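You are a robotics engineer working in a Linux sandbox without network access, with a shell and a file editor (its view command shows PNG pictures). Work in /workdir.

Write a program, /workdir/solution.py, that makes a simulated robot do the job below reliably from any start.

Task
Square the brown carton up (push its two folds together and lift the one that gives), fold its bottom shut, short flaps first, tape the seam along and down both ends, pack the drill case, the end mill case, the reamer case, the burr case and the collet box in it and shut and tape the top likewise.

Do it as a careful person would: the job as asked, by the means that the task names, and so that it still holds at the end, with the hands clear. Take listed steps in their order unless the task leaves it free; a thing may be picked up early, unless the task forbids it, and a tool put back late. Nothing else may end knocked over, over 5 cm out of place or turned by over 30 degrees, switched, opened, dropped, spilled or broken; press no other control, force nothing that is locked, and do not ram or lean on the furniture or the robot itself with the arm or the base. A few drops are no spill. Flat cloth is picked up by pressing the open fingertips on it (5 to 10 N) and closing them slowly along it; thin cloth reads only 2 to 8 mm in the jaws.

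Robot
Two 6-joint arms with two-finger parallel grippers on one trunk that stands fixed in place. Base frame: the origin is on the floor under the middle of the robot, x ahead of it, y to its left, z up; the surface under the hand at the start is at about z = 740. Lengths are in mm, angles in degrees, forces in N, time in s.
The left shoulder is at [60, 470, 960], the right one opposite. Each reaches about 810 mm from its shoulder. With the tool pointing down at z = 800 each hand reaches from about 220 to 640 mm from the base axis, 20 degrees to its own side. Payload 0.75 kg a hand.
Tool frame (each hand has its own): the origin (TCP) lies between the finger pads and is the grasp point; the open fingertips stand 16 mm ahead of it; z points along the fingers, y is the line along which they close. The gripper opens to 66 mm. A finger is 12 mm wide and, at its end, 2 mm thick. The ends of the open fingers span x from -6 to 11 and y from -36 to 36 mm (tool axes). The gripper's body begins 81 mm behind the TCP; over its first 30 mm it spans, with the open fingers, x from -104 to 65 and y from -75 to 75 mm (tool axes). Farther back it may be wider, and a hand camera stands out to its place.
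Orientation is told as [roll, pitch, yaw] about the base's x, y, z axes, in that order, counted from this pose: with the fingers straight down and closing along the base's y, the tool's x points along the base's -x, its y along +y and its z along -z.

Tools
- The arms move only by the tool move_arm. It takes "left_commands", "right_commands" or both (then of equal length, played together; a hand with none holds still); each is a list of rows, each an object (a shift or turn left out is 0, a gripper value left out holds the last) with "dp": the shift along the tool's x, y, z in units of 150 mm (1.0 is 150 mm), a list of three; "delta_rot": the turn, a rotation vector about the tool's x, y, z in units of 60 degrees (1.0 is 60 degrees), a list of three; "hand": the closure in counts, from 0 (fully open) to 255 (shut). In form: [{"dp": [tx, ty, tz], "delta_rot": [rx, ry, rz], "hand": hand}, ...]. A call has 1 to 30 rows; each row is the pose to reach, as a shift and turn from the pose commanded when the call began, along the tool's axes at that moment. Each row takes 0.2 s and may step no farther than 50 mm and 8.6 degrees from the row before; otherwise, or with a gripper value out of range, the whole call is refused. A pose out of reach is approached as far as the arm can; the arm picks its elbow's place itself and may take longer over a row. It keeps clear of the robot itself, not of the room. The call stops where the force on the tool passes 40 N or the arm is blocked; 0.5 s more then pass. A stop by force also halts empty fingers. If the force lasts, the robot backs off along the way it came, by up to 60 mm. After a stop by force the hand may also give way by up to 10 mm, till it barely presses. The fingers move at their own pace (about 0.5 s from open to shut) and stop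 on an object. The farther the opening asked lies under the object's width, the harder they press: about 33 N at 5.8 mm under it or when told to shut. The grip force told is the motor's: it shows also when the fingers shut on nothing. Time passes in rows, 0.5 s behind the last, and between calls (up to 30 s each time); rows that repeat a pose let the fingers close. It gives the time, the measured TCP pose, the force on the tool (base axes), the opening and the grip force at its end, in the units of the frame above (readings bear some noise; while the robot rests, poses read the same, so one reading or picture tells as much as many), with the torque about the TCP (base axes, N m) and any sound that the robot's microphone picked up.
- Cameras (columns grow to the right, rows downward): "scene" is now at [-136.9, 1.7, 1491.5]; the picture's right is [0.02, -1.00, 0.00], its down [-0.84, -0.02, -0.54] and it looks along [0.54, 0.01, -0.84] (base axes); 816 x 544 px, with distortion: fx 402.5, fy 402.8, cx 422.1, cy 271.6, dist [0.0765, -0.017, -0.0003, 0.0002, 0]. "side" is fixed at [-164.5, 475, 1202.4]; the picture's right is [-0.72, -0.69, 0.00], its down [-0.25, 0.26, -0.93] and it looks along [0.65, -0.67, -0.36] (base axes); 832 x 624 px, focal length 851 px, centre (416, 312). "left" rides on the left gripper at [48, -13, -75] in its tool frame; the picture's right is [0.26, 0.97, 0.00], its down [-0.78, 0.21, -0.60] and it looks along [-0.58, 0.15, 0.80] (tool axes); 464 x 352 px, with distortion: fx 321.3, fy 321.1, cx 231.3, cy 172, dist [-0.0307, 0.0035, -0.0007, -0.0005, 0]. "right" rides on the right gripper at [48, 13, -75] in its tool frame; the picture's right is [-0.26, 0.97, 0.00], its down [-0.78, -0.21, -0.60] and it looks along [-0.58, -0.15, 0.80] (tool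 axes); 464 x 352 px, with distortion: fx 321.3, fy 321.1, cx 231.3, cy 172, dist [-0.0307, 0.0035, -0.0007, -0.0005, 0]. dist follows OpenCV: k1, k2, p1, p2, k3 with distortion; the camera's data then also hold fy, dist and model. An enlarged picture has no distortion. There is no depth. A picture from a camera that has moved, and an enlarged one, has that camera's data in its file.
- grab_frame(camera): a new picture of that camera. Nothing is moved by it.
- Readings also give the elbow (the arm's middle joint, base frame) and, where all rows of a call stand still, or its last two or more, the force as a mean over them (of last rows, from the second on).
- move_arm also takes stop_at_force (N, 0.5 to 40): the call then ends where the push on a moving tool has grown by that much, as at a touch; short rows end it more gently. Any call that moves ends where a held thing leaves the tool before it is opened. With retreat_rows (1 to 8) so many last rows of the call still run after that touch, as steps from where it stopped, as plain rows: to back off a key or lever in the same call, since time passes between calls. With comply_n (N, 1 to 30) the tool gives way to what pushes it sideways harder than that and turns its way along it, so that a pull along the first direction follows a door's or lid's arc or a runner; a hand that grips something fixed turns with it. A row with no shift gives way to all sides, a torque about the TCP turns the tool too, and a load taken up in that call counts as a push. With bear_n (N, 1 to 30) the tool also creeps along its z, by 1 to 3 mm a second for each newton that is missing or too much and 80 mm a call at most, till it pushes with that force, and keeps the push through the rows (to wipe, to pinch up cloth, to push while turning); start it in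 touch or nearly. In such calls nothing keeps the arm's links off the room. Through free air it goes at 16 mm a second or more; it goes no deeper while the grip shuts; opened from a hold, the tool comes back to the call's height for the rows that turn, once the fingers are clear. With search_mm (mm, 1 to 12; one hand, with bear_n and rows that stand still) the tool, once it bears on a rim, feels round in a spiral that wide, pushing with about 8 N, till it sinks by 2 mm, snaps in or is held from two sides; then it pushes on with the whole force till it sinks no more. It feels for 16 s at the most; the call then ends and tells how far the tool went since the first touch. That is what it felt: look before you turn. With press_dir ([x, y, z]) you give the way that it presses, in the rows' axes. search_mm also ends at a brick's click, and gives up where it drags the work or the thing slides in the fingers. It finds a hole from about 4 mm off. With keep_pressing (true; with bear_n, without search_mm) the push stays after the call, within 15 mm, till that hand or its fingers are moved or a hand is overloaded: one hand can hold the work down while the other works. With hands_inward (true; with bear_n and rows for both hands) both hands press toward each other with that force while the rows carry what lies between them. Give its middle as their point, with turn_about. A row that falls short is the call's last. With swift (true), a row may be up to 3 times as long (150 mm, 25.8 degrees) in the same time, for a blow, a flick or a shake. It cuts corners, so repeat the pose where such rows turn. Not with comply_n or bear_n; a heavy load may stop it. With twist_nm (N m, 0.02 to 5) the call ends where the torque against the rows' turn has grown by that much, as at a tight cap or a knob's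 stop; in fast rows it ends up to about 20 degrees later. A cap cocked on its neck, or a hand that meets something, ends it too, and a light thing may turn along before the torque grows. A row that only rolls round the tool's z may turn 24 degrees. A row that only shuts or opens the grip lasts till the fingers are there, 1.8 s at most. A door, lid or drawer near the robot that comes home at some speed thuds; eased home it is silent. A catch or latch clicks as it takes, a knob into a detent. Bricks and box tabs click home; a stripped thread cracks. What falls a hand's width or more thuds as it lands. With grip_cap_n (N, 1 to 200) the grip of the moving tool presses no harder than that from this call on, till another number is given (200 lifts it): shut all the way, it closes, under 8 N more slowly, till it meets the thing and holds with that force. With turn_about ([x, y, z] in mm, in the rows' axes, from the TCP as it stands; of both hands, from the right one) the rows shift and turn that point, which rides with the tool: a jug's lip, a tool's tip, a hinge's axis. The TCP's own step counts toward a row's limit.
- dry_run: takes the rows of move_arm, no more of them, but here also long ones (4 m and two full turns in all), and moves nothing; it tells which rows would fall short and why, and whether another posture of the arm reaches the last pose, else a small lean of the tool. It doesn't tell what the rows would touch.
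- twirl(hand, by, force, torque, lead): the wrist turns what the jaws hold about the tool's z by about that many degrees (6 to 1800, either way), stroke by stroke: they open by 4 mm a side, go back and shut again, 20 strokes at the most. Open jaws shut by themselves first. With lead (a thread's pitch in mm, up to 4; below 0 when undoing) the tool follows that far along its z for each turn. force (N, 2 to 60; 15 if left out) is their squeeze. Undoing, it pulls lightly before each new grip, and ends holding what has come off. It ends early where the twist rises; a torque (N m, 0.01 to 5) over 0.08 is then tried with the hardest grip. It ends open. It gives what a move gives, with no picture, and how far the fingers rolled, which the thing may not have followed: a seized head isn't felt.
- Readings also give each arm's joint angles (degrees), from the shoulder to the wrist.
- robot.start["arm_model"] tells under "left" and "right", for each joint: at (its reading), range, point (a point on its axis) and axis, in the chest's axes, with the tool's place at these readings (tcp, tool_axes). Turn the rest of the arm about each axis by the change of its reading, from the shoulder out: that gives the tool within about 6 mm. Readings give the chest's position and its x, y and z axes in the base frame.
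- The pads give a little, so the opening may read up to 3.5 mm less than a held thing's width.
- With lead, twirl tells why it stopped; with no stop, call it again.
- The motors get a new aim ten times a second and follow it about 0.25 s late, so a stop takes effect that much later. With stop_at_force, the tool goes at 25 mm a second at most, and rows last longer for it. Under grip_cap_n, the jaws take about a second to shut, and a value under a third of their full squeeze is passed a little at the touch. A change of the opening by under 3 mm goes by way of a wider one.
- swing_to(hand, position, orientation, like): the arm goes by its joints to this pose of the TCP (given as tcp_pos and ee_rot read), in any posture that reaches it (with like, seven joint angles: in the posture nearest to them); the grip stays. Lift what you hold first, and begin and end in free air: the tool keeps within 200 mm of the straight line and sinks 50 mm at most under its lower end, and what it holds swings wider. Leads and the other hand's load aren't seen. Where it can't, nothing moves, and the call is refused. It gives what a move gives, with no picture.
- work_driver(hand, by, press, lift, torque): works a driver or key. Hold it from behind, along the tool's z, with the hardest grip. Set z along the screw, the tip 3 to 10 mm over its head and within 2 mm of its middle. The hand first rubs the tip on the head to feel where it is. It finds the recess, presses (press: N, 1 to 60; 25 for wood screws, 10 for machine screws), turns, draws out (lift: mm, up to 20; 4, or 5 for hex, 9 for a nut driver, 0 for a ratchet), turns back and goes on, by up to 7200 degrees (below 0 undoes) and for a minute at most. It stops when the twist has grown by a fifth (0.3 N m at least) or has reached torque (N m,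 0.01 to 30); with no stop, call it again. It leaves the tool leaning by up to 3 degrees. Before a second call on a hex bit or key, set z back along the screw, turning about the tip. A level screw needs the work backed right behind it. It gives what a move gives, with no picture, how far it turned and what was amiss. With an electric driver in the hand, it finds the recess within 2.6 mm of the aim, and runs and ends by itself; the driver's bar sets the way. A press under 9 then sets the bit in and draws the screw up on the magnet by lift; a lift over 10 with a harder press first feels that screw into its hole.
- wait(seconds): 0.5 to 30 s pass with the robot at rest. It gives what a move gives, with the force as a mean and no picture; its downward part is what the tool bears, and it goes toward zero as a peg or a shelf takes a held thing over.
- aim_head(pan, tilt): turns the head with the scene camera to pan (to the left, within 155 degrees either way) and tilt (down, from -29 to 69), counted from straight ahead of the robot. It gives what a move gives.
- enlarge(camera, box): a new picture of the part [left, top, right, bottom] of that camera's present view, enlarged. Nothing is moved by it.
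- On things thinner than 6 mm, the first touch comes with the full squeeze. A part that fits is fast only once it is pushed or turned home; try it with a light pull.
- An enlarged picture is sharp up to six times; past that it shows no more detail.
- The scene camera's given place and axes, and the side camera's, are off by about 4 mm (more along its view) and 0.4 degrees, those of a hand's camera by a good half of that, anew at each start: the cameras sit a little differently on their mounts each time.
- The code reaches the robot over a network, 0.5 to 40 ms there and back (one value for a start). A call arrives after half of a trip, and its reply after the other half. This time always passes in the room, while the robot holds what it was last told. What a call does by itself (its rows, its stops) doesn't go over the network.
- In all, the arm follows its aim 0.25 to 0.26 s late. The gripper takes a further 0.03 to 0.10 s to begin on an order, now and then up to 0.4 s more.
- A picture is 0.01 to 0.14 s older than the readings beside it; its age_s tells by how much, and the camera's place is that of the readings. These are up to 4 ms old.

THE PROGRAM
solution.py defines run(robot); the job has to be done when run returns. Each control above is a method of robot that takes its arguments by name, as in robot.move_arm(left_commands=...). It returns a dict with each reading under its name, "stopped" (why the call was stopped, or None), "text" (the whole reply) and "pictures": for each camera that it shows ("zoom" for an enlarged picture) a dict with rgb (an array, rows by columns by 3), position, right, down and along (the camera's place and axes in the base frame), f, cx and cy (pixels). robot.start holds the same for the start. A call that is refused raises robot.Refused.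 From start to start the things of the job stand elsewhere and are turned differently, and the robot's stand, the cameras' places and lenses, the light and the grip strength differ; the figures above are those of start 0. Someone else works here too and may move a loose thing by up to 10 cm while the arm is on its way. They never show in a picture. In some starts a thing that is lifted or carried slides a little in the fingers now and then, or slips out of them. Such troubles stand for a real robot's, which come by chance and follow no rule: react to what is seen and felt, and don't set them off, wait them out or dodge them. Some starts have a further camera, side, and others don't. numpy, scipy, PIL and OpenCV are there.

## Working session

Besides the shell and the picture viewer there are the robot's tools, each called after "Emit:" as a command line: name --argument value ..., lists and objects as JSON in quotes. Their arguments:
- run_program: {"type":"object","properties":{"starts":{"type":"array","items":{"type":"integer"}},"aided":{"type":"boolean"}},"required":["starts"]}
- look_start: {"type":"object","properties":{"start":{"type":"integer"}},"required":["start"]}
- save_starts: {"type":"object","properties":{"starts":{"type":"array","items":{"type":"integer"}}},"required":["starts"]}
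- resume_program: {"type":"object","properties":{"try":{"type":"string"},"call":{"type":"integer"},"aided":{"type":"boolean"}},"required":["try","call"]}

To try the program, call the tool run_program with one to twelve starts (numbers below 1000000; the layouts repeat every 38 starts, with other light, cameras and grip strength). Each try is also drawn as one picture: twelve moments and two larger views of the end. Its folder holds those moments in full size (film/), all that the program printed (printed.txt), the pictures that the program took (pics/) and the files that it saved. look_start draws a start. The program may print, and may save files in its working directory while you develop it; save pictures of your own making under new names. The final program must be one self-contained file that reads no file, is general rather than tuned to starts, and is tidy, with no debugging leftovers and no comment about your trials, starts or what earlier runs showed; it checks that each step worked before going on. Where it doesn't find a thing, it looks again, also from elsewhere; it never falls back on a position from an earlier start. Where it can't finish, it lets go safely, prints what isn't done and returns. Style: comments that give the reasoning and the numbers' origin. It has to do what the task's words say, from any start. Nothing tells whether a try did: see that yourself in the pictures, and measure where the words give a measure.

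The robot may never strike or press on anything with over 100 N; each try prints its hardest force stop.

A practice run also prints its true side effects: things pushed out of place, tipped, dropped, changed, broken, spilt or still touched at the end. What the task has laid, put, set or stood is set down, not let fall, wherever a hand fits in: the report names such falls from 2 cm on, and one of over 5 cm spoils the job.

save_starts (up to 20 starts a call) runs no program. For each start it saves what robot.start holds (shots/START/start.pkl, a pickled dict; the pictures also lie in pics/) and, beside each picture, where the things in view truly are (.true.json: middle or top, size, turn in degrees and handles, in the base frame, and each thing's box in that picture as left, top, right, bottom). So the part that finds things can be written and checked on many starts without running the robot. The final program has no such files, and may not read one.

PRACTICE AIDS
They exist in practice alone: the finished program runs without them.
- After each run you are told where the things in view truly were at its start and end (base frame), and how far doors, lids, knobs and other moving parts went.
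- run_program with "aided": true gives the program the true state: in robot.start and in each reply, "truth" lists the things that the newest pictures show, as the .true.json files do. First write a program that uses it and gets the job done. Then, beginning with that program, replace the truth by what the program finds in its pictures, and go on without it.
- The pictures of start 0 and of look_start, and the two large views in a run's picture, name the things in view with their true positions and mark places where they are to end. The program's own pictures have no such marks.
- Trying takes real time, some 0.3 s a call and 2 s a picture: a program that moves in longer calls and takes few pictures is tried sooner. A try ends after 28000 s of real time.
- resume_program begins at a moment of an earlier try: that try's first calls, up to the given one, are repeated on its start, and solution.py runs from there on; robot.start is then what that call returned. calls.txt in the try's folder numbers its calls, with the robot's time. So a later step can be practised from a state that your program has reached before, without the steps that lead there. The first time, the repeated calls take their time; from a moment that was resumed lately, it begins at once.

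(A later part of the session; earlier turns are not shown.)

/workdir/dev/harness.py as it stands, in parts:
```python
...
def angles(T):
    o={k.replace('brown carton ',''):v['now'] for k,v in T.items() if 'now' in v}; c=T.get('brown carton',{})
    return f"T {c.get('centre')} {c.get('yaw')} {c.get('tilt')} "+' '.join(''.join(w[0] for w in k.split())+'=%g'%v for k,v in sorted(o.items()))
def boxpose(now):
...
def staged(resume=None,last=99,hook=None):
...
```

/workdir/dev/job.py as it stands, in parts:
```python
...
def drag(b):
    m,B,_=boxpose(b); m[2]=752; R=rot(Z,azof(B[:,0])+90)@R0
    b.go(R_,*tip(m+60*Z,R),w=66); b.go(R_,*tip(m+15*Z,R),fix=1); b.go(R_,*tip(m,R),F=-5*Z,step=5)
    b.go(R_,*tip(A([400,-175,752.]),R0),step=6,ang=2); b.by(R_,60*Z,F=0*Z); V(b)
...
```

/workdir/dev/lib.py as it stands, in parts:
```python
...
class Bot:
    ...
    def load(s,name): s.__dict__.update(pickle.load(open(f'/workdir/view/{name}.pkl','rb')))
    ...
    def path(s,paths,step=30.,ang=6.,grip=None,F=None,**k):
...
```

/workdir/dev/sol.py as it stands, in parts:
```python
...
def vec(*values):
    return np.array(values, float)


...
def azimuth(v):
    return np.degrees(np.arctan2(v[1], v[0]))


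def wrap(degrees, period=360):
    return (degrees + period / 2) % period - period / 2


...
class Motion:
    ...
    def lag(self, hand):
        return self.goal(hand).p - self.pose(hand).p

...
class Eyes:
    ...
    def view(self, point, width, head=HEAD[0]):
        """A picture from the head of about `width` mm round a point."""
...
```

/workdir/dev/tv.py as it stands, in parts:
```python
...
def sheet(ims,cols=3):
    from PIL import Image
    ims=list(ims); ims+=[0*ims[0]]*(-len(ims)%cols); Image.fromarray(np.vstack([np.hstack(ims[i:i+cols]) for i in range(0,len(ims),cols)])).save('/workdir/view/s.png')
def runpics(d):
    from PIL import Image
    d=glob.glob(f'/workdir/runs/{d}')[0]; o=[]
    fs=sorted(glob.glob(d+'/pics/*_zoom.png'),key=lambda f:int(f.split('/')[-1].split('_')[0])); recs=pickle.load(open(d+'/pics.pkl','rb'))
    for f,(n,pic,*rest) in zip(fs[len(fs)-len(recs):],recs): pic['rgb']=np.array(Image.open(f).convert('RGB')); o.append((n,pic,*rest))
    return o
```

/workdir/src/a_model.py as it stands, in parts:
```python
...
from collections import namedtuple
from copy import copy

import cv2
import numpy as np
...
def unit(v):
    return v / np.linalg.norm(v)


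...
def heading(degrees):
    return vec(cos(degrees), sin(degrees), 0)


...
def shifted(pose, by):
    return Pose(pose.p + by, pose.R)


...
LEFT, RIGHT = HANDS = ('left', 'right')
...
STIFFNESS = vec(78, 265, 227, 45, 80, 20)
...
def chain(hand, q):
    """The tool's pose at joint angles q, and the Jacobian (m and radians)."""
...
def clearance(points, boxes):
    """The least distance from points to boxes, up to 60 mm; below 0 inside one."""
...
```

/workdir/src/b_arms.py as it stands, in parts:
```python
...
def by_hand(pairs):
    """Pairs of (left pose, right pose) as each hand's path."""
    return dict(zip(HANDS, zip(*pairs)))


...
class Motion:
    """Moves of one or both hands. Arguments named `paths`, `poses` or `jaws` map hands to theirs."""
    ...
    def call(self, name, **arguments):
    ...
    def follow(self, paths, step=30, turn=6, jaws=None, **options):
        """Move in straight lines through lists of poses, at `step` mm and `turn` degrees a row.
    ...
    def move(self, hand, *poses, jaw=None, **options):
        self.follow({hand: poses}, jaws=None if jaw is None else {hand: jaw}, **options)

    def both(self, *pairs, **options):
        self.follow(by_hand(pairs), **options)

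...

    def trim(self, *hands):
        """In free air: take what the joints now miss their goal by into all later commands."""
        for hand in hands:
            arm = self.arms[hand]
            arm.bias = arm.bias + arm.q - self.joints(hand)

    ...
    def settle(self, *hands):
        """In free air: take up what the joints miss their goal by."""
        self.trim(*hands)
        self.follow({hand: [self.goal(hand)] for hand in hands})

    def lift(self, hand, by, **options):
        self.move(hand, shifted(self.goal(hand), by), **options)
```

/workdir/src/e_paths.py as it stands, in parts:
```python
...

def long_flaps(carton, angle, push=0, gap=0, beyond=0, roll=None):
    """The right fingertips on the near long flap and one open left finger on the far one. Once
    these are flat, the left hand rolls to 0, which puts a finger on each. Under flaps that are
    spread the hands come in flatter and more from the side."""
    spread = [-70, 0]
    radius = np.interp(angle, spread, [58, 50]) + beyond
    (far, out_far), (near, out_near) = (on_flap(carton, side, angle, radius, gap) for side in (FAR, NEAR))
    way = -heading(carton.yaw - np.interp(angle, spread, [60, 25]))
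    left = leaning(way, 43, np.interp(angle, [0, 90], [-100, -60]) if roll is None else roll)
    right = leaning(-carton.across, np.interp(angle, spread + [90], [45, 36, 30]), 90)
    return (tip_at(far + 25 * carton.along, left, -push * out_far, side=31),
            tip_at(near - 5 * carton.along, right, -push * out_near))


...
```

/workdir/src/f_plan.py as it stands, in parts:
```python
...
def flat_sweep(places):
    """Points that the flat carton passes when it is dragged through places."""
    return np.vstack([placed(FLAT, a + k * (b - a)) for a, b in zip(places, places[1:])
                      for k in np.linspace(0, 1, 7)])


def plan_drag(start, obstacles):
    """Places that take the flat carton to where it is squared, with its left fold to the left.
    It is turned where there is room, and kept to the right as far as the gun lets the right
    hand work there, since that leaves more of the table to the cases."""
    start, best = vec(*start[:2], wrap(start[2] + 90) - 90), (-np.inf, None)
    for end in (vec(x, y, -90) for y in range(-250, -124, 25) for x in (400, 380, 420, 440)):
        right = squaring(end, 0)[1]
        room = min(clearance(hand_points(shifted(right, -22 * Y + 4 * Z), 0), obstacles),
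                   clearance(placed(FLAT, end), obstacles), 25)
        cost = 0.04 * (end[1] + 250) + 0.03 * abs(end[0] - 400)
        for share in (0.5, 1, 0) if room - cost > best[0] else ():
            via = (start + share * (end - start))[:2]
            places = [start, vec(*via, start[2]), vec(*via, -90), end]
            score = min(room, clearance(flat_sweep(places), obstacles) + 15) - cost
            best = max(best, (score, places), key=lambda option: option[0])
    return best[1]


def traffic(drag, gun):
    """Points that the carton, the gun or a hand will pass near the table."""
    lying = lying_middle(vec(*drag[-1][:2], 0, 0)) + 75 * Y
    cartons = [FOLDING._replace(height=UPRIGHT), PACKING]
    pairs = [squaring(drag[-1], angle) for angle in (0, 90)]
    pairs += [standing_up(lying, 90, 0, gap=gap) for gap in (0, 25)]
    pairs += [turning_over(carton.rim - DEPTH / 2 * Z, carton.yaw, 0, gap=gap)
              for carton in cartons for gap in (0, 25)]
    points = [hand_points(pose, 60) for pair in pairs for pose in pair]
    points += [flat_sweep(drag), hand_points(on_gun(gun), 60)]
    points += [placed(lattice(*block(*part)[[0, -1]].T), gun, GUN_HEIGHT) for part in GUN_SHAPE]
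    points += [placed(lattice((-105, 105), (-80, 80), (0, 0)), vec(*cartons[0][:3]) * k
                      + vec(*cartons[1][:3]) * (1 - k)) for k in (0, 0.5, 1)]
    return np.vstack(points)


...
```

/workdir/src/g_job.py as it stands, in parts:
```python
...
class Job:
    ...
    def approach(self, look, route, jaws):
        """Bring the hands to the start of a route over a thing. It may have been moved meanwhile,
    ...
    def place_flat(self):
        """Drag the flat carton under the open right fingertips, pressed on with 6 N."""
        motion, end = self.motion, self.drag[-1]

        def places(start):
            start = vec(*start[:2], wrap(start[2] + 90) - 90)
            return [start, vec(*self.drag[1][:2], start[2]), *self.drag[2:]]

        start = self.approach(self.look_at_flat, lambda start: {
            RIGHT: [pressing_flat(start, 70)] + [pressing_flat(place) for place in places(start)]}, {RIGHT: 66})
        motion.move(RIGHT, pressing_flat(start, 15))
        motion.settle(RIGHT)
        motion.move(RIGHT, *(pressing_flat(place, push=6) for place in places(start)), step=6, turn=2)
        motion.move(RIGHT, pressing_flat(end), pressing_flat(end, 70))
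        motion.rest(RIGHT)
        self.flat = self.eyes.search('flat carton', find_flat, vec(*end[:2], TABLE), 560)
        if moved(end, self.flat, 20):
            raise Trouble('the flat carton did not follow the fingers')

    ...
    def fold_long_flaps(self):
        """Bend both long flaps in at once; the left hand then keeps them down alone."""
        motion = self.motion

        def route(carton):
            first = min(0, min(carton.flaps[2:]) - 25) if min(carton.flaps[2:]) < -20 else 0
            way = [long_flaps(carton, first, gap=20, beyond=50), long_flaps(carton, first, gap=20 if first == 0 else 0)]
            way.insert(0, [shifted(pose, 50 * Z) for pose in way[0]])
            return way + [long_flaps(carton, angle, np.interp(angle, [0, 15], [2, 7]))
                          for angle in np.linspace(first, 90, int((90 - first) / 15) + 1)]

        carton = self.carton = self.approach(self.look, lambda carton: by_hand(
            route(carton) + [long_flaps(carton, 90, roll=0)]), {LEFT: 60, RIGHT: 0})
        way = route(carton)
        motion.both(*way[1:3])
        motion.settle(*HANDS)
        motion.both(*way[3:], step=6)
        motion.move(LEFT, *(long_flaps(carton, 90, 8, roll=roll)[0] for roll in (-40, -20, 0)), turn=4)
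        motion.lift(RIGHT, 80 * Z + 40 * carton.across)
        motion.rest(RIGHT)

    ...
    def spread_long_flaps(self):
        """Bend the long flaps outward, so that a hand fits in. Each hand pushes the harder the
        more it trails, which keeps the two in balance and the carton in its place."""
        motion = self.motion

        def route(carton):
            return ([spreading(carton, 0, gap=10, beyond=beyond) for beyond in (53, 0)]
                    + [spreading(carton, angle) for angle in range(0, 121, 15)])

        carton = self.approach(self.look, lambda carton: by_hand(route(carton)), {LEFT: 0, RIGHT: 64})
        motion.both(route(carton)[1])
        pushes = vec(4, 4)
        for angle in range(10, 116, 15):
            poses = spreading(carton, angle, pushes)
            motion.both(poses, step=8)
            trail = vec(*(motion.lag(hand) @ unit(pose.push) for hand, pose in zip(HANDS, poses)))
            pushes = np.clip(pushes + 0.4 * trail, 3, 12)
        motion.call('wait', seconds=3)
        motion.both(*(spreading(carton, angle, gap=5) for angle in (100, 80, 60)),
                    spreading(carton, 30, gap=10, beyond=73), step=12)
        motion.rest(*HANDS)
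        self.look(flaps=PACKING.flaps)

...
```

```bash
cd /workdir; cut -c1-260 runs/047*/log.txt
```

```text
== [44] 0 survey[] t=110 cpu=17 heard 
    [437.0, -156.0, 742.0] -130.0 0 btf=0 bw=178
    true [ 388.5 -213.6  746.5] yaw -130.1 up [ 0.8 -0.6  0. ] th 2.0 | seen [ 389.3 -218.5 -129.1]
== [93] 1 clear_table[] t=229 cpu=35 heard 
    [437.0, -156.0, 742.0] -130.0 0 btf=0 bw=178
    true [ 388.5 -213.6  746.5] yaw -130.1 up [ 0.8 -0.6  0. ] th 2.0 | seen [ 389.3 -218.5 -129.1]
Traceback (most recent call last):
  File "/workdir/dev/harness.py", line 60, in run
    try: step(*args)
         ~~~~^^^^^^^
  File "/workdir/dev/sol.py", line 1479, in place_flat
    raise Trouble('the flat carton did not follow the fingers')
sol.Trouble: the flat carton did not follow the fingers
== [106] FAILED t=265 cpu=37 heard 
    [438.0, -62.0, 742.0] -126.0 0 
== [44] 0 survey[] t=111 cpu=18 heard 
    [416.0, -64.0, 742.0] -77.0 0 bbf=0 bw=178 rbf=-0
    true [ 433.1 -137.1  746.6] yaw -76.7 up [1.  0.2 0. ] th 2.0 | seen [ 434.6 -139.2  -76. ]
== [62] 1 clear_table[] t=164 cpu=22 heard 
    [416.0, -64.0, 742.0] -77.0 0 bbf=0 bw=178 rbf=-0
    true [ 433.1 -137.1  746.6] yaw -76.7 up [1.  0.2 0. ] th 2.0 | seen [ 434.6 -139.2  -76. ]
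== [74] 2 place_flat[] t=195 cpu=24 heard 
    [401.0, -75.0, 742.0] -87.0 0 
== [92] 3 square_up[] t=235 cpu=27 heard 
    [398.0, -73.0, 742.0] -86.0 0 bbf=0 btf=0 bw=109 rbf=-0 rtf=-0 rw=71
    true [400.2 -97.4 814.4] yaw -85.7 up [ 1.   0.1 -0. ] th 71.0 | seen [400.5 -97.1 -86.1  15.4]
== [106] 4 stand_up[] t=271 cpu=31 heard 
    [330.0, -142.0, 864.0] -40.0 90 bbf=0 fbf=0 lbf=0 rbf=-0 rw=87.1
    true [382.1 -85.1 863.6] yaw -39.6 up [ 0. -0. -1.] th 87.1 | seen [386.6 -86.4 140.8  -4.6 912.    0.    0.    0.    0. ]
  [118] NOTE  stopped in row 2 (right hand): the held thing left the tool; the commanded pose is now the measured 
== [125] 5 fold_short_flaps[36, 1] t=318 cpu=45 heard 
    [327.0, -141.0, 864.0] -39.0 90 bbf=-1.4 fbf=-1.4 rbf=102.6 rw=87.4
    true [378.  -83.7 864.1] yaw -39.3 up [-0.  0. -1.] th 87.4 | seen [381.3 -85.5 140.7  -3.7 912.   70.   70.    0.    0. ]
== [136] 6 fold_long_flaps[] t=350 cpu=49 heard 
    [240.0, -167.0, 882.0] -50.0 95 bbf=-10 btf=-4.2 bw=92.6 fbf=38.9 lbf=93.2 ltf=0 lw=87.4 rbf=92.4 rw=87.4
    true [ 301.  -121.   875.6] yaw -50.2 up [-0.  -0.1 -1. ] th 87.4 | seen [380.9 -85.1 140.7  -4.5 912.   70.   70.    0.    0. ]
== [147] 7 fetch_gun[] t=366 cpu=51 heard 
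    [240.0, -167.0, 883.0] -50.0 95 bbf=-10 btf=-4.3 bw=92.6 fbf=38.9 lbf=93.1 lw=87.4 rbf=92.4 rw=87.4
    true [ 301.2 -120.3  876. ] yaw -50.2 up [-0.  -0.1 -1. ] th 87.4 | seen [380.9 -85.1 140.7  -4.5 912.   70.   70.    0.    0. ]
  [157] NOTE  stopped in row 28 (right hand): the arm was blocked; the commanded pose is now the measured one
Traceback (most recent call last):
  File "/workdir/dev/harness.py", line 60, in run
    try: step(*args)
         ~~~~^^^^^^^
  File "/workdir/dev/sol.py", line 1626, in tape
    self.roll(*((along, 14, tilt, (3, -7)) for along, tilt in ((20, 262), (45, 235), (70, 208), (80, 208))))
    ~~~~~~~~~^^^^^^^^^^^^^^^^^^^^^^^^^^^^^^^^^^^^^^^^^^^^^^^^^^^^^^^^^^^^^^^^^^^^^^^^^^^^^^^^^^^^^^^^^^^^^^^
  File "/workdir/dev/sol.py", line 1608, in roll
    self.motion.move(RIGHT, *(gunning(self.carton, self.grip, *how) for how in way), step=step, turn=3)
    ~~~~~~~~~~~~~~~~^^^^^^^^^^^^^^^^^^^^^^^^^^^^^^^^^^^^^^^^^^^^^^^^^^^^^^^^^^^^^^^^^^^^^^^^^^^^^^^^^^^
sol.Trouble: stopped in row 28 (right hand): the arm was blocked; the commanded pose is now the measured one
== [158] FAILED t=404 cpu=51 heard 
    [237.0, -165.0, 876.0] -53.0 93 bbf=-29.4 btf=2.5 bw=89.1 fbf=38.5 lbf=93 lw=90.9 rbf=92.3 rw=90.9
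    true [ 298.1 -117.5  872.1] yaw -53.2 up [-0.1  0.  -1. ] th 90.9 | seen [380.9 -85.1 140.7  -4.5 912.   70.   70.    0.    0. ]
```

```bash
cd /workdir/runs; for d in 047_start34 047_start20; do ls -l --time-style=+%T $d | awk '{printf "%s %s; ", $6,$7}'; echo; done; ls -l --time-style=+%T 047_start34/pics/*.png | awk '{printf "%s %s; ", $6,substr($7,18,8)}'; echo; head -5 047_start34/calls.txt | cut -c1-200; nproc; uptime
```

```text
 ; 00:00:00 calls.txt; 20:33:38 ck0.pkl; 20:34:12 ck1.pkl; 20:34:36 ck2.pkl; 20:35:20 ck3.pkl; 20:35:54 ck4.pkl; 20:36:44 ck5.pkl; 20:37:10 ck6.pkl; 20:37:29 ck7.pkl; 20:38:31 film; 00:00:00 film.png; 20:38:08 log.txt; 20:38:08 pics; 20:38:08 pics.pkl; 20:31:43 printed.txt; 20:31:42 solution.py; 
 ; 00:00:00 calls.txt; 20:33:38 ck0.pkl; 20:35:16 ck1.pkl; 20:36:00 film; 00:00:00 film.png; 20:35:44 log.txt; 20:35:44 pics; 20:35:44 pics.pkl; 20:31:43 printed.txt; 20:31:42 solution.py; 
00:00:00 000_left; 00:00:00 000_righ; 00:00:00 000_scen; 00:00:00 000_side; 00:00:00 003_scen; 00:00:00 004_zoom; 00:00:00 009_zoom; 00:00:00 010_zoom; 00:00:00 018_zoom; 00:00:00 019_zoom; 00:00:00 026_zoom; 00:00:00 027_zoom; 00:00:00 034_zoom; 00:00:00 035_zoom; 00:00:00 041_zoom; 00:00:00 042_zoom; 00:00:00 048_zoom; 00:00:00 049_zoom; 00:00:00 051_zoom; 00:00:00 053_zoom; 00:00:00 054_zoom; 00:00:00 055_zoom; 00:00:00 056_zoom; 00:00:00 057_zoom; 00:00:00 058_zoom; 00:00:00 059_zoom; 00:00:00 061_zoom; 00:00:00 065_zoom; 00:00:00 082_zoom; 00:00:00 083_zoom; 00:00:00 084_zoom; 00:00:00 090_zoom; 00:00:00 097_zoom; 00:00:00 098_zoom; 00:00:00 099_zoom; 00:00:00 102_zoom; 00:00:00 118_zoom; 00:00:00 119_zoom; 00:00:00 120_zoom; 00:00:00 124_zoom; 00:00:00 134_zoom; 00:00:00 135_zoom; 00:00:00 136_zoom; 00:00:00 140_zoom; 00:00:00 141_zoom; 00:00:00 142_zoom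; 00:00:00 143_zoom; 00:00:00 144_zoom; 00:00:00 156_zoom; 00:00:00 157_zoom; 00:00:00 158_zoom; 00:00:00 161_zoom; 00:00:00 169_zoom; 00:00:00 170_zoom; 00:00:00 174_zoom; 00:00:00 181_zoom; 00:00:00 194_zoom; 
1 3.5 s move_arm
2 4.8 s aim_head
3 4.8 s grab_frame
4 5.0 s enlarge
5 12.0 s move_arm
2
 20:40:02 up  3:29,  0 users,  load average: 0.01, 0.14, 0.32
```

View /workdir/runs/047_start34/film.png

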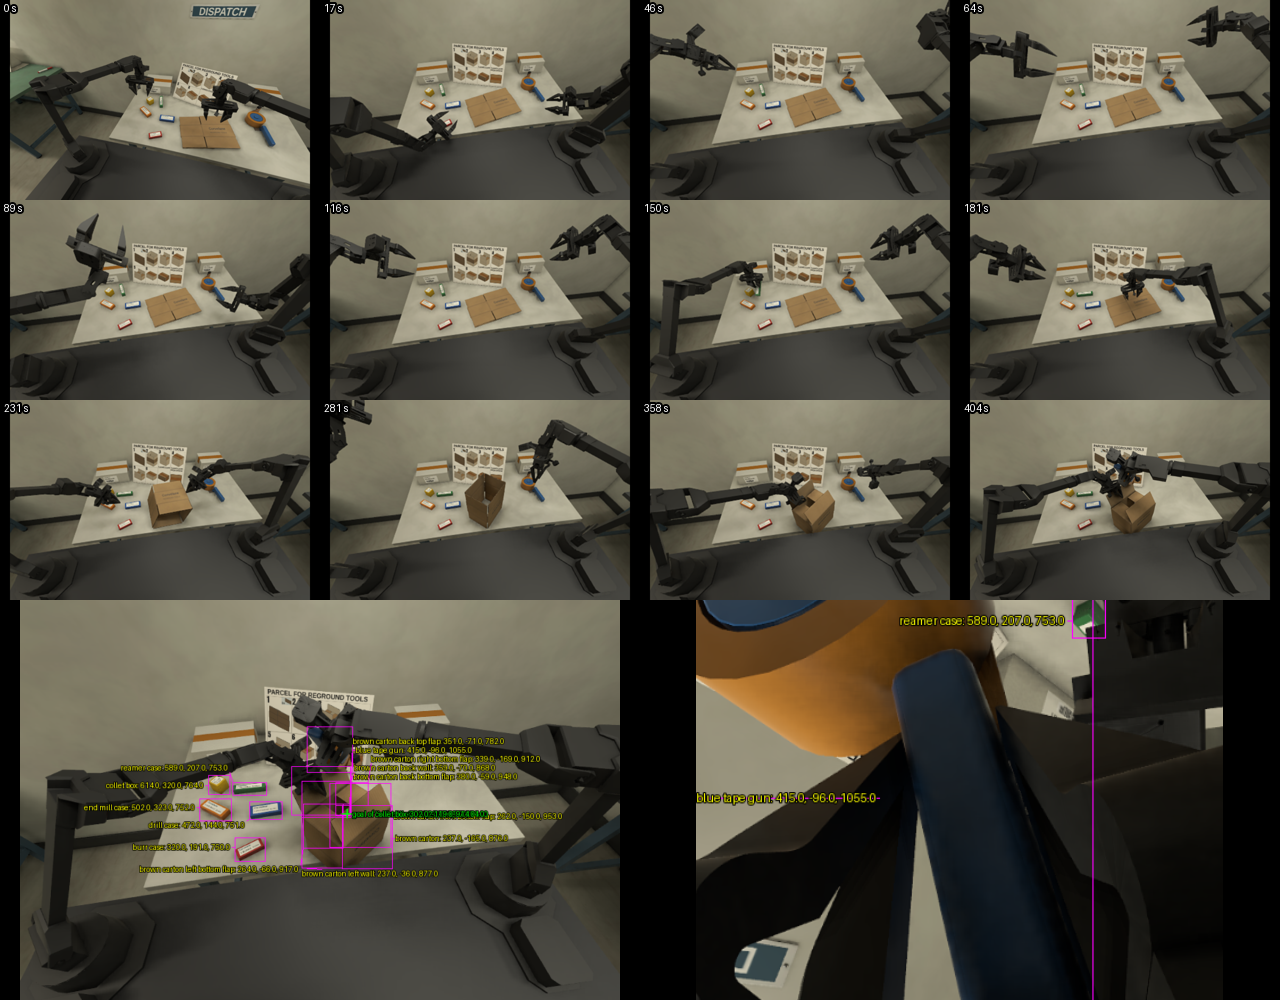

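```bash
cd /workdir; cat > dev/p.py <<'E'
"""p.py RUN first last [cols]: the program's zoom pictures between two call numbers"""
from tv import *
P=[p for p in runpics(sys.argv[1]) if int(sys.argv[2])<=p[0]<=int(sys.argv[3])]; cols=int(sys.argv[4]) if sys.argv[4:] else 3; w=1500//cols if cols>2 else 640; ims=[]
for n,pic,*_ in P:
    im=cv2.resize(pic['rgb'],(w,w*2//3),interpolation=cv2.INTER_AREA); cv2.putText(im,str(n),(4,18),0,.6,(255,0,255),2); ims.append(im)
sheet(ims,cols)
E
rm -f view/s.png; cd dev; python3 p.py 047_start34 117 137 3; sed -n 124,137p ../runs/047_start34/calls.txt | tr '\n' ';'
```

```text
124 318.2 s enlarge;125 320.0 s enlarge;126 320.1 s enlarge;127 329.1 s move_arm;128 330.9 s move_arm;129 330.9 s enlarge;130 334.1 s move_arm;131 334.9 s move_arm;132 340.1 s move_arm;133 343.8 s move_arm;134 345.4 s move_arm;135 349.5 s move_arm;136 349.6 s enlarge;137 349.8 s enlarge;
```

View /workdir/view/s.png

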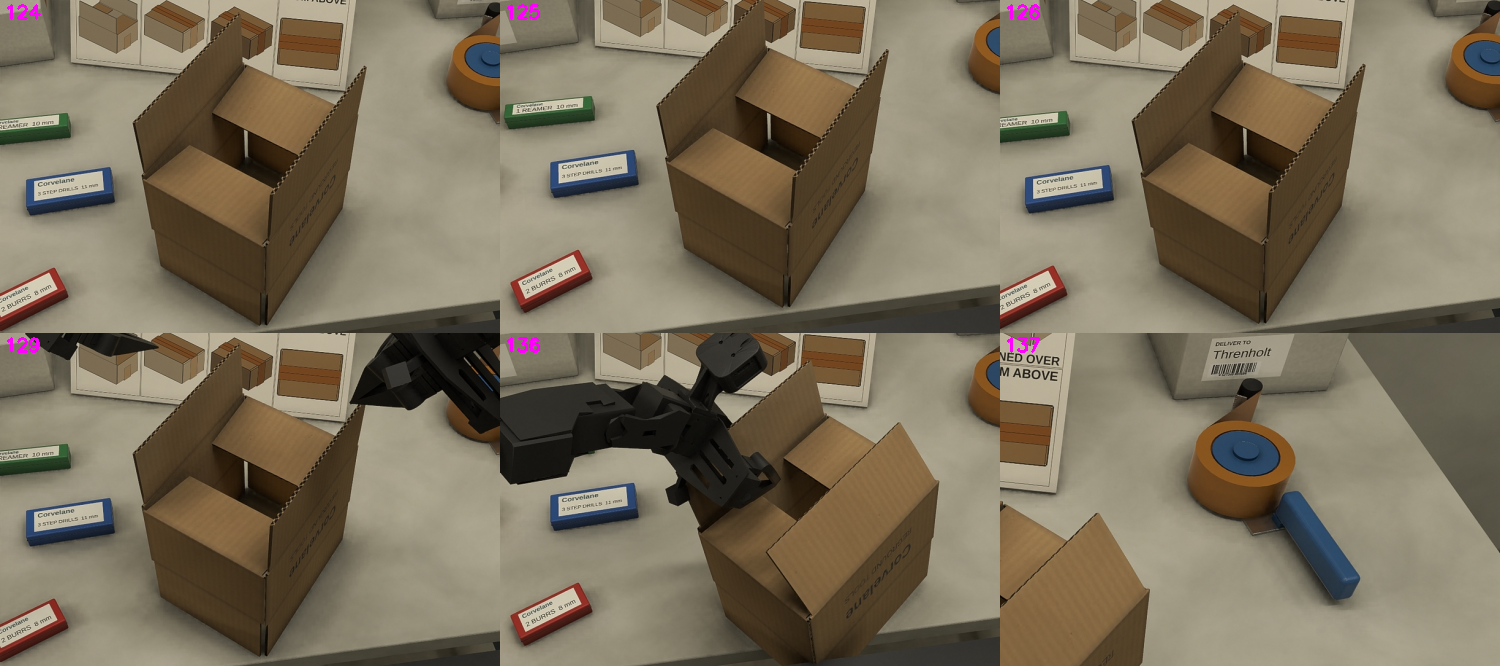

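```bash
cd /workdir; cat >> dev/harness.py <<'E'
def peek(spy,job,tag='',width=450):
    c=job.carton; m=job.motion; job.eyes.view(c.rim,width); b=boxpose(spy.now); F=lambda v:vec(v@c.along,v@c.across,v[2])
    A=angles(spy.now).split(); A=[a for a in A if '=' in a and 'w=' not in a]
    print(f'[{spy.n}] {tag}',' '.join(A),'box',b and F(b[0]-c.rim+48*Z),b and '%.0f'%wrap(azimuth(b[1][:,0])-c.yaw,180),b and '%.0f'%np.degrees(np.arccos(abs(b[1][2,1]))),'lag',*[F(m.lag(h)) for h in HANDS])
def stepwise(spy,job,when=lambda k:k.get('step',30)<=8):
    m=job.motion; follow=Motion.follow
    def f(self,paths,**k):
        if not when(k): return follow(self,paths,**k)
        for row in zip(*paths.values()): follow(self,{h:[p] for h,p in zip(paths,row)},**k); peek(spy,job)
    Motion.follow=f
E
cat > solution.py <<'E'
import sys; sys.path.insert(0,'/workdir/dev')
from harness import *
run=staged('047_start34/ck5.pkl',6,stepwise)
E
```

```text
(no output)
```

Emit:
resume_program --try "047_start34" --call 125 --aided true

```text
start 34: the program ran to its end; ended at 353 s after 24 calls; force stops 0; side effects: pk carton back bottom is still touched; picture: runs/048_start34/film.png
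truly, at the start (base frame, mm): brown carton middle [416.0, -64.0, 742.0], turned -77.0 degrees; drill case middle [472.0, 144.0, 751.0], turned -87.0 degrees; brown carton inside top [375.0, -74.0, 818.0], turned -77.0 degrees; end mill case middle [502.0, 323.0, 752.0], turned -127.0 degrees; reamer case middle [638.0, 231.0, 753.0], turned 14.0 degrees; burr case middle [320.0, 191.0, 750.0], turned -66.0 degrees; collet box middle [614.0, 320.0, 764.0], turned -37.0 degrees; brown carton left bottom flap middle [330.0, -58.0, 748.0], turned to 0.0 degrees (shut 90.0, open 0.0); brown carton front bottom flap middle [332.0, -84.0, 742.0], turned to 0.0 degrees (shut 90.0, open 0.0); brown carton back bottom flap middle [366.0, -230.0, 751.0], turned to 0.0 degrees (shut 90.0, open 0.0); brown carton left wall middle [411.0, -40.0, 748.0], turned to 2.0 degrees (shut 90.0, open 0.0); brown carton back wall middle [450.0, -210.0, 751.0], turned to 178.0 degrees (shut 90.0, open 0.0); brown carton left top flap middle [491.0, -21.0, 748.0], turned to 0.0 degrees (shut 90.0, open 0.0); brown carton front top flap middle [500.0, -45.0, 742.0], turned to 0.0 degrees (shut 90.0, open 0.0); brown carton back top flap middle [534.0, -191.0, 751.0], turned to 0.0 degrees (shut 90.0, open 0.0)
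truly, at the end (base frame, mm): brown carton middle [245.0, -174.0, 879.0], turned -47.0 degrees; drill case middle [472.0, 144.0, 751.0], turned -87.0 degrees; brown carton inside top [302.0, -119.0, 916.0], turned -47.0 degrees; end mill case middle [502.0, 323.0, 752.0], turned -127.0 degrees; reamer case middle [589.0, 206.0, 753.0], turned -90.0 degrees; burr case middle [320.0, 191.0, 750.0], turned -66.0 degrees; collet box middle [614.0, 320.0, 764.0], turned -37.0 degrees; brown carton back bottom flap middle [372.0, -60.0, 952.0], turned to -18.0 degrees (shut 90.0, open 0.0); brown carton back wall middle [362.0, -75.0, 869.0], turned to 92.6 degrees (shut 90.0, open 0.0); brown carton left bottom flap middle [260.0, -76.0, 913.0], turned to 92.3 degrees (shut 90.0, open 0.0); brown carton right bottom flap middle [349.0, -167.0, 921.0], turned to 91.6 degrees (shut 90.0, open 0.0); brown carton front bottom flap middle [263.0, -152.0, 956.0], turned to 37.2 degrees (shut 90.0, open 0.0); brown carton left wall middle [235.0, -50.0, 868.0], turned to 87.4 degrees (shut 90.0, open 0.0); brown carton right wall middle [373.0, -199.0, 880.0], turned to 87.4 degrees (shut 90.0, open 0.0); brown carton back top flap middle [365.0, -79.0, 783.0], turned to -7.6 degrees (shut 90.0, open 0.0); brown carton left top flap middle [234.0, -58.0, 786.0], turned to 0.0 degrees (shut 90.0, open 0.0)
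truly, parts that move: brown carton left bottom flap turns from 90 (shut) to 0 (open) degrees: 0 at the start, 0 to 160.3 on the way, 92.3 at the end; brown carton front bottom flap turns from 90 (shut) to 0 (open) degrees: 0 at the start, -1.5 to 73.8 on the way, 37.2 at the end; brown carton back bottom flap turns from 90 (shut) to 0 (open) degrees: 0 at the start, -18 to 14.6 on the way, -18 at the end; brown carton left wall turns from 90 (shut) to 0 (open) degrees: 2 at the start, 2 to 97.3 on the way, 87.4 at the end; brown carton back wall turns from 90 (shut) to 0 (open) degrees: 178 at the start, 82.7 to 178 on the way, 92.6 at the end; brown carton left top flap turns from 90 (shut) to 0 (open) degrees: 0 at the start, 0 to 0 on the way, 0 at the end; brown carton front top flap turns from 90 (shut) to 0 (open) degrees: 0 at the start, -0.8 to 4.1 on the way, 3.7 at the end; brown carton back top flap turns from 90 (shut) to 0 (open) degrees: 0 at the start, -7.6 to 2.9 on the way, -7.6 at the end
```

```bash
cd /workdir; cut -c1-260 runs/048*/log.txt; rm -f view/s.png; cd dev; python3 p.py '048*' 130 145 3
```

```text
[133]  bbf=2.6 btf=0.7 fbf=3.8 ftf=0.2 lbf=100.7 rbf=101.2 box [ 2.8 -0.5 -0.2] 2 0 lag [0.8 2.9 1.2] [-1.4  1.  -3. ]
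[135]  bbf=13.7 btf=0.7 fbf=17.4 ftf=0.2 lbf=100.6 rbf=101 box [ 2.5 -1.  -0.2] 2 0 lag [2.1 7.3 2.3] [-1.4  1.5 -2.4]
[137]  bbf=14.2 btf=-0.3 fbf=34.2 ftf=2.4 lbf=100.6 rbf=101 box [ 2.4  2.1 -0.2] 2 0 lag [ 4.4 17.4  6.3] [-1.5  0.1 -1.1]
[139]  bbf=14.6 btf=-1.3 fbf=52.2 ftf=4.1 lbf=100.6 rbf=101 box [ 2.   5.7 -0.2] 2 0 lag [ 7.4 26.7  4.4] [-1.  -2.   2.7]
[141]  bbf=4.8 btf=-2 fbf=73.8 ftf=3.7 lbf=100.5 rbf=100.9 box [ 2.  26.9 -0.2] 6 0 lag [ 4.2 22.   9.6] [-1.4 -2.9  3.2]
[143]  bbf=1.5 btf=-1.7 fbf=62.3 lbf=98.7 rbf=98.7 rtf=-0 box [ 1.4 55.9 -0.1] 13 0 lag [-6.1 -3.9 17.3] [-3.  -0.9  1.4]
[145]  bbf=1.4 btf=-2.8 fbf=71.3 lbf=96.2 rbf=96.7 rtf=-0 box [ 0.7 57.3 -0.1] 12 0 lag [-1.1 -1.4  3.4] [-3.7  0.3 -0.4]
== [149] 6 fold_long_flaps[] t=352 cpu=7 heard 
    [245.0, -174.0, 879.0] -47.0 94 bbf=-18 btf=-7.6 bw=92.6 fbf=37.2 lbf=92.3 ltf=0 lw=87.4 rbf=91.6 rw=87.4
    true [ 303.7 -124.7  873.9] yaw -47.2 up [-0.  -0.1 -1. ] th 87.4 | seen [381.4 -85.3 141.2  -4.1 912.   70.   70.    0.    0. ]
```

View /workdir/view/s.png

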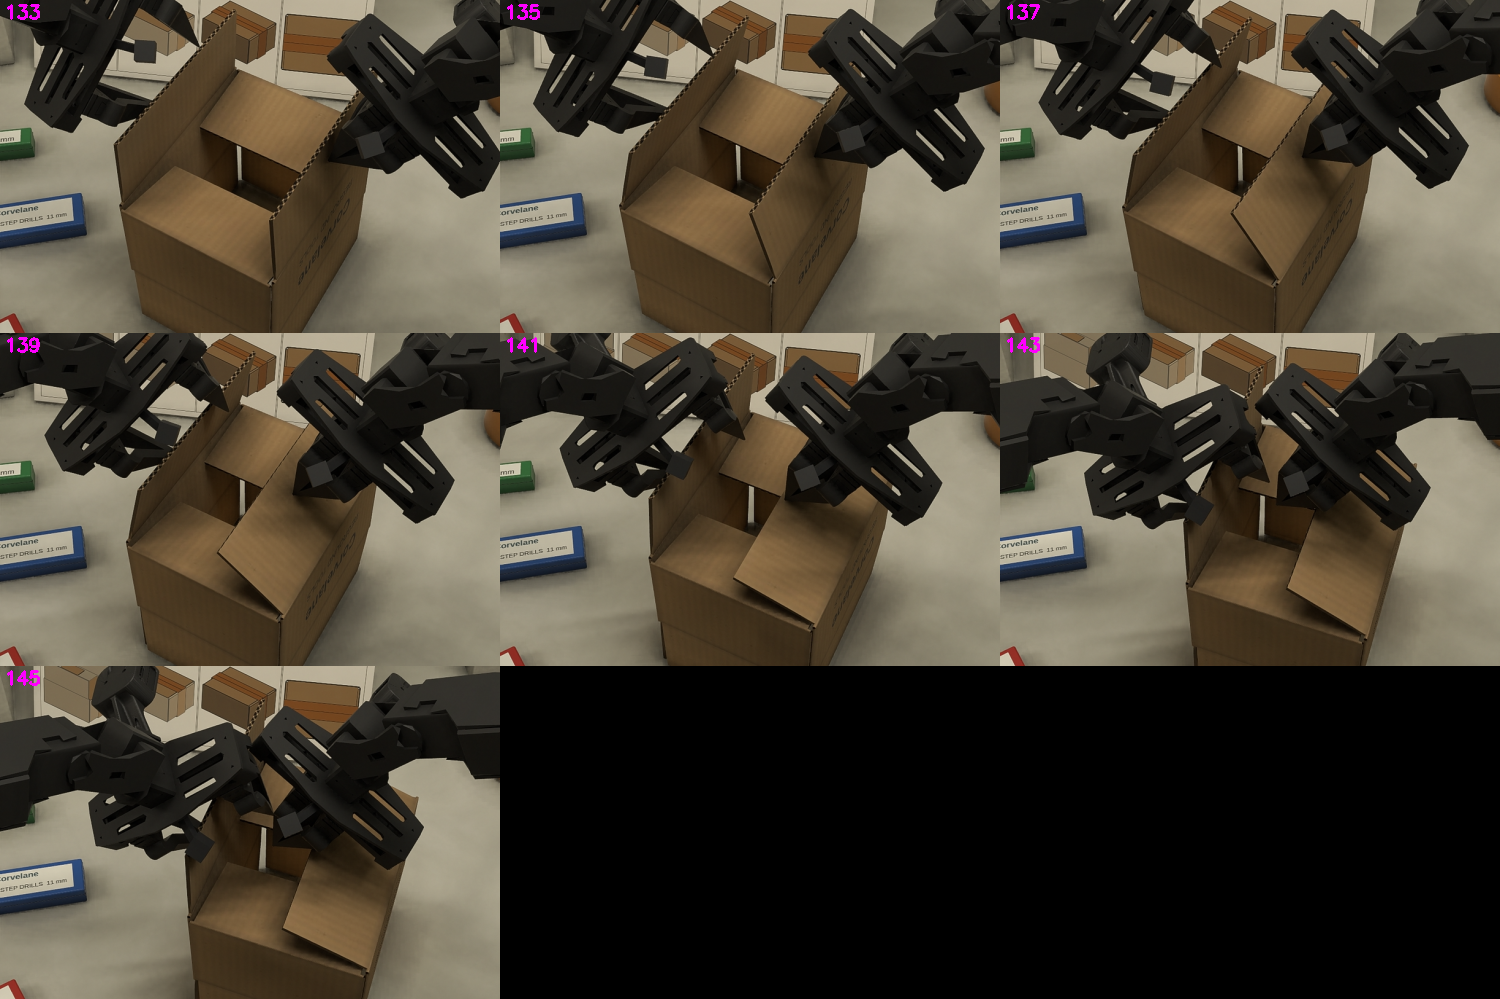

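```bash
cd /workdir; python3 - <<'E'
s=open('src/b_arms.py').read()
s=s.replace('''    def trim(self, *hands):''','''    def bend(self, poses, angles, pushes):
        """Take both hands through the pairs poses(angle, pushes) against a resistance that is not
        known. A hand that trails lacks as much push as its joints have given, and gets most of it."""
        for angle in angles:
            for _ in range(3):
                pair = poses(angle, pushes)
                self.both(pair, step=8)
                trails, gives = [], []
                for hand, pose in zip(HANDS, pair):
                    lever = unit(pose.push) @ chain(hand, self.arms[hand].q)[1][:3]
                    trails.append(self.lag(hand) @ unit(pose.push))
                    gives.append(1000 * np.sum(lever ** 2 / STIFFNESS))
                pushes = np.clip(pushes + 0.7 * np.divide(trails, np.maximum(gives, 1.5)), 1, 18)
                if max(trails) < 6:
                    break
        return pushes

    def trim(self, *hands):''')
open('src/b_arms.py','w').write(s)
s=open('src/e_paths.py').read()
s=s.replace("def long_flaps(carton, angle, push=0,","def long_flaps(carton, angle, pushes=(0, 0),").replace("-push * out_far","-pushes[0] * out_far").replace("-push * out_near","-pushes[1] * out_near")
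s=s.replace("radius = np.interp(angle, spread, [58, 50]) + beyond","radius = np.interp(angle, [30, 90], [58, 50]) + beyond")
open('src/e_paths.py','w').write(s)
s=open('src/g_job.py').read()
a=s.index("        def route(carton):\n            first"); b=s.index("        motion.lift(RIGHT, 80 * Z + 40")
s=s[:a]+'''        def first(carton):
            return min(0, min(carton.flaps[2:]) - 25) if min(carton.flaps[2:]) < -20 else 0

        def route(carton):
            near = long_flaps(carton, first(carton), gap=20, beyond=40)
            return ([[shifted(pose, 50 * Z) for pose in near], near,
                     long_flaps(carton, first(carton), gap=20 if first(carton) == 0 else 0)]
                    + [long_flaps(carton, angle) for angle in (0, 45, 90)] + [long_flaps(carton, 90, roll=0)])

        carton = self.carton = self.approach(self.look, lambda carton: by_hand(route(carton)), {LEFT: 60, RIGHT: 0})
        motion.both(*route(carton)[1:3])
        motion.settle(*HANDS)
        pushes = motion.bend(partial(long_flaps, carton), np.arange(90, first(carton), -10)[::-1], vec(4, 4))
        motion.move(LEFT, *(long_flaps(carton, 90, pushes, roll=roll)[0] for roll in (-40, -20, 0)), turn=4)
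'''+s[b:]
a=s.index("        pushes = vec(4, 4)\n"); b=s.index("        motion.call('wait', seconds=3)")
s=s[:a]+"        motion.bend(partial(spreading, carton), range(10, 116, 15), vec(4, 4))\n"+s[b:]
s=s.replace('''            return [start, vec(*self.drag[1][:2], start[2]), *self.drag[2:]]
''','''            return stirred(start, self.drag[1], end)
''')
s=s.replace("step=6, turn=2)","step=8, turn=2)")
open('src/g_job.py','w').write(s)
s=open('src/f_plan.py').read()
s=s.replace('''def plan_drag''','''def stirred(start, via, end):
    """Places that turn the flat carton at `via`. Two fingertips have too little grip to turn it
    on the spot; while it slides in small circles, the table hardly resists 15 degrees a round."""
    count = 12 * int(np.ceil(abs(end[2] - start[2]) / 15))
    circles = [vec(*via[:2], start[2] + (end[2] - start[2]) * k / count) + 18 * heading(30 * k)
               for k in range(count)]
    return [start, *circles, end]


def plan_drag''').replace("score = min(room, clearance(flat_sweep(places), obstacles) + 15) - cost","score = min(room, clearance(flat_sweep(places), obstacles)) - cost")
s=s.replace("""    points += [flat_sweep(drag), hand_points""","""    points += [flat_sweep(stirred(drag[0], drag[1], drag[-1])), hand_points""")
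s=s.replace("for k in np.linspace(0, 1, 7)])","for k in np.linspace(0, 1, 2 + int(np.abs(b - a) @ (1, 1, 3) / 30))])")
open('src/f_plan.py','w').write(s)
s=open('src/a_model.py').read()
s=s.replace("from copy import copy\n","from copy import copy\nfrom functools import partial\n")
open('src/a_model.py','w').write(s)
E
python3 dev/build.py; cat > solution.py <<'E'
import sys; sys.path.insert(0,'/workdir/dev')
from harness import *
def hook(spy,job):
    stepwise(spy,job,lambda k:k.get('step',30)==8 and job.carton is not None and not job.motion.arms[RIGHT].load[0] or k.get('turn')==4)
run=staged('047_start34/ck5.pkl',6,hook)
E
sed -i "s/'lag',\*\[F(m.lag(h)) for h in HANDS\])/'lag',*[F(m.lag(h)) for h in HANDS],'F',*['%.0f'%np.linalg.norm(m.goal(h).push[:3]) for h in HANDS])/" dev/harness.py
```

```text
(no output)
```

Emit:
resume_program --try "047_start34" --call 125 --aided true

```text
start 34: the program ran to its end; ended at 357 s after 35 calls; force stops 0; side effects: pk carton back bottom is still touched; pk carton front bottom is still touched; picture: runs/049_start34/film.png
truly, at the start (base frame, mm): brown carton middle [416.0, -64.0, 742.0], turned -77.0 degrees; drill case middle [472.0, 144.0, 751.0], turned -87.0 degrees; brown carton inside top [375.0, -74.0, 818.0], turned -77.0 degrees; end mill case middle [502.0, 323.0, 752.0], turned -127.0 degrees; reamer case middle [638.0, 231.0, 753.0], turned 14.0 degrees; burr case middle [320.0, 191.0, 750.0], turned -66.0 degrees; collet box middle [614.0, 320.0, 764.0], turned -37.0 degrees; brown carton left bottom flap middle [330.0, -58.0, 748.0], turned to 0.0 degrees (shut 90.0, open 0.0); brown carton front bottom flap middle [332.0, -84.0, 742.0], turned to 0.0 degrees (shut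 90.0, open 0.0); brown carton back bottom flap middle [366.0, -230.0, 751.0], turned to 0.0 degrees (shut 90.0, open 0.0); brown carton left wall middle [411.0, -40.0, 748.0], turned to 2.0 degrees (shut 90.0, open 0.0); brown carton back wall middle [450.0, -210.0, 751.0], turned to 178.0 degrees (shut 90.0, open 0.0); brown carton left top flap middle [491.0, -21.0, 748.0], turned to 0.0 degrees (shut 90.0, open 0.0); brown carton front top flap middle [500.0, -45.0, 742.0], turned to 0.0 degrees (shut 90.0, open 0.0); brown carton back top flap middle [534.0, -191.0, 751.0], turned to 0.0 degrees (shut 90.0, open 0.0)
truly, at the end (base frame, mm): brown carton middle [331.0, -144.0, 864.0], turned -36.0 degrees; drill case middle [472.0, 144.0, 751.0], turned -87.0 degrees; brown carton inside top [375.0, -82.0, 906.0], turned -36.0 degrees; end mill case middle [502.0, 323.0, 752.0], turned -127.0 degrees; reamer case middle [589.0, 206.0, 753.0], turned -90.0 degrees; burr case middle [320.0, 191.0, 750.0], turned -66.0 degrees; collet box middle [614.0, 320.0, 764.0], turned -37.0 degrees; brown carton left bottom flap middle [325.0, -47.0, 907.0], turned to 92.4 degrees (shut 90.0, open 0.0); brown carton back bottom flap middle [402.0, -53.0, 912.0], turned to 90.3 degrees (shut 90.0, open 0.0); brown carton front bottom flap middle [353.0, -113.0, 912.0], turned to 90.4 degrees (shut 90.0, open 0.0); brown carton left wall middle [295.0, -24.0, 864.0], turned to 88.0 degrees (shut 90.0, open 0.0); brown carton right bottom flap middle [430.0, -119.0, 907.0], turned to 91.8 degrees (shut 90.0, open 0.0); brown carton back wall middle [424.0, -22.0, 864.0], turned to 92.0 degrees (shut 90.0, open 0.0); brown carton right wall middle [460.0, -143.0, 864.0],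 turned to 88.0 degrees (shut 90.0, open 0.0); brown carton left top flap middle [295.0, -24.0, 781.0], turned to 0.0 degrees (shut 90.0, open 0.0); brown carton back top flap middle [425.0, -22.0, 778.0], turned to -0.3 degrees (shut 90.0, open 0.0)
truly, parts that move: brown carton left bottom flap turns from 90 (shut) to 0 (open) degrees: 0 at the start, 0 to 100.7 on the way, 92.4 at the end; brown carton front bottom flap turns from 90 (shut) to 0 (open) degrees: 0 at the start, -1.4 to 90.4 on the way, 90.4 at the end; brown carton back bottom flap turns from 90 (shut) to 0 (open) degrees: 0 at the start, -1.4 to 90.4 on the way, 90.3 at the end; brown carton left wall turns from 90 (shut) to 0 (open) degrees: 2 at the start, 2 to 88.1 on the way, 88 at the end; brown carton back wall turns from 90 (shut) to 0 (open) degrees: 178 at the start, 91.9 to 178 on the way, 92 at the end; brown carton left top flap turns from 90 (shut) to 0 (open) degrees: 0 at the start, 0 to 0 on the way, 0 at the end; brown carton front top flap turns from 90 (shut) to 0 (open) degrees: 0 at the start, 0 to 2.3 on the way, 2.2 at the end; brown carton back top flap turns from 90 (shut) to 0 (open) degrees: 0 at the start, -0.8 to 1.6 on the way, -0.3 at the end
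/workdir/dev/harness.py:68: RuntimeWarning: invalid value encountered in arccos
  print(f'[{spy.n}] {tag}',' '.join(A),'box',b and F(b[0]-c.rim+48*Z),b and '%.0f'%wrap(azimuth(b[1][:,0])-c.yaw,180),b and '%.0f'%np.degrees(np.arccos(abs(b[1][2,1]))),'lag',*[F(m.lag(h)) for h in HANDS],'F',*['%.0f'%np.linalg.norm(m.goal(h).push[:3]) for h in HANDS])
```

```bash
cd /workdir; cut -c1-260 runs/049*/log.txt | sed 's/[a-z]tf=[-0-9.]* //g'
```

```text
[133]  bbf=9.8 fbf=12.1 lbf=100.7 rbf=101.1 box [ 3.  -0.3 -0.2] 3 0 lag [1. 5. 2.] [-0.1  0.5 -1.2] F 4 4
[135]  bbf=14.1 fbf=21.4 lbf=100.6 rbf=101.1 box [ 2.9 -0.9 -0.2] 3 0 lag [ 3.5 12.5  2.8] [-0.1  0.3 -0.9] F 5 4
[137]  bbf=19.4 fbf=21.9 lbf=100.6 rbf=101.1 box [ 2.6 -0.6 -0.2] 3 0 lag [3.7 6.5 1.9] [-0.9  0.8 -0.8] F 6 4
[139]  bbf=37.9 fbf=32 lbf=100.6 rbf=100.3 box [ 2.6 -0.6 -0.2] 3 0 lag [ 0.5 -1.1  2.1] [-0.7  0.3 -0.3] F 7 4
[141]  bbf=47.1 fbf=41.3 lbf=97.9 rbf=97.6 box [ 3.1 -1.1 -0.2] 3 0 lag [ 0.1 -0.9  2.9] [-1.5  0.6 -0.7] F 7 4
[143]  bbf=58 fbf=50.3 lbf=93.1 rbf=92.6 box [ 3.6 -1.8 -0.2] 3 0 lag [ 0.1 -1.   2.7] [-1.9  1.8 -1.9] F 6 4
[145]  bbf=68.5 fbf=58 lbf=92.4 rbf=91.8 box [ 3.6 -1.8 -0.2] 3 nan lag [-0.1 -1.8  3.1] [-2.6  2.2 -4.4] F 6 4
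[147]  bbf=78 fbf=67.9 lbf=92.4 rbf=91.8 box [ 4.1 -0.8 -0.2] 3 0 lag [-0.6 -2.5  2.4] [-2.8  2.4 -4.5] F 5 5
[149]  bbf=84.3 fbf=80.5 lbf=92.4 rbf=91.8 box [ 4.1  0.3 -0.1] 3 0 lag [-0.9 -3.7  0.6] [-2.9  2.5 -2.7] F 4 7
[151]  bbf=90.4 fbf=90.4 lbf=92.4 rbf=91.8 box [ 4.1  1.2 -0.1] 3 0 lag [-1.  -5.6 -2.8] [-2.6  0.9 -1.8] F 4 8
[153]  bbf=90.4 fbf=90.4 lbf=92.4 rbf=91.8 box [ 4.1  1.2 -0.2] 3 0 lag [ 3.4  2.8 -4.3] [-2.9  0.8 -1. ] F 5 8
[155]  bbf=90.4 fbf=90.4 lbf=92.4 rbf=91.8 box [ 4.1  1.2 -0.1] 3 0 lag [ 3.3  1.5 -4.6] [-2.9  0.8 -1. ] F 5 8
[157]  bbf=90.4 fbf=90.4 lbf=92.4 rbf=91.8 box [ 4.1  1.2 -0.1] 3 0 lag [ 2.4 -1.  -4.8] [-2.9  0.8 -1. ] F 5 8
== [160] 6 fold_long_flaps[] t=357 cpu=8 heard 
    [331.0, -144.0, 864.0] -36.0 90 bbf=90.3 bw=92 fbf=90.4 lbf=92.4 lw=88 rbf=91.8 rw=88
    true [377.5 -83.2 863.9] yaw -35.6 up [-0.  0. -1.] th 88.0 | seen [381.2 -85.1 140.9  -4.3 912.   70.   70.    0.    0. ]
```

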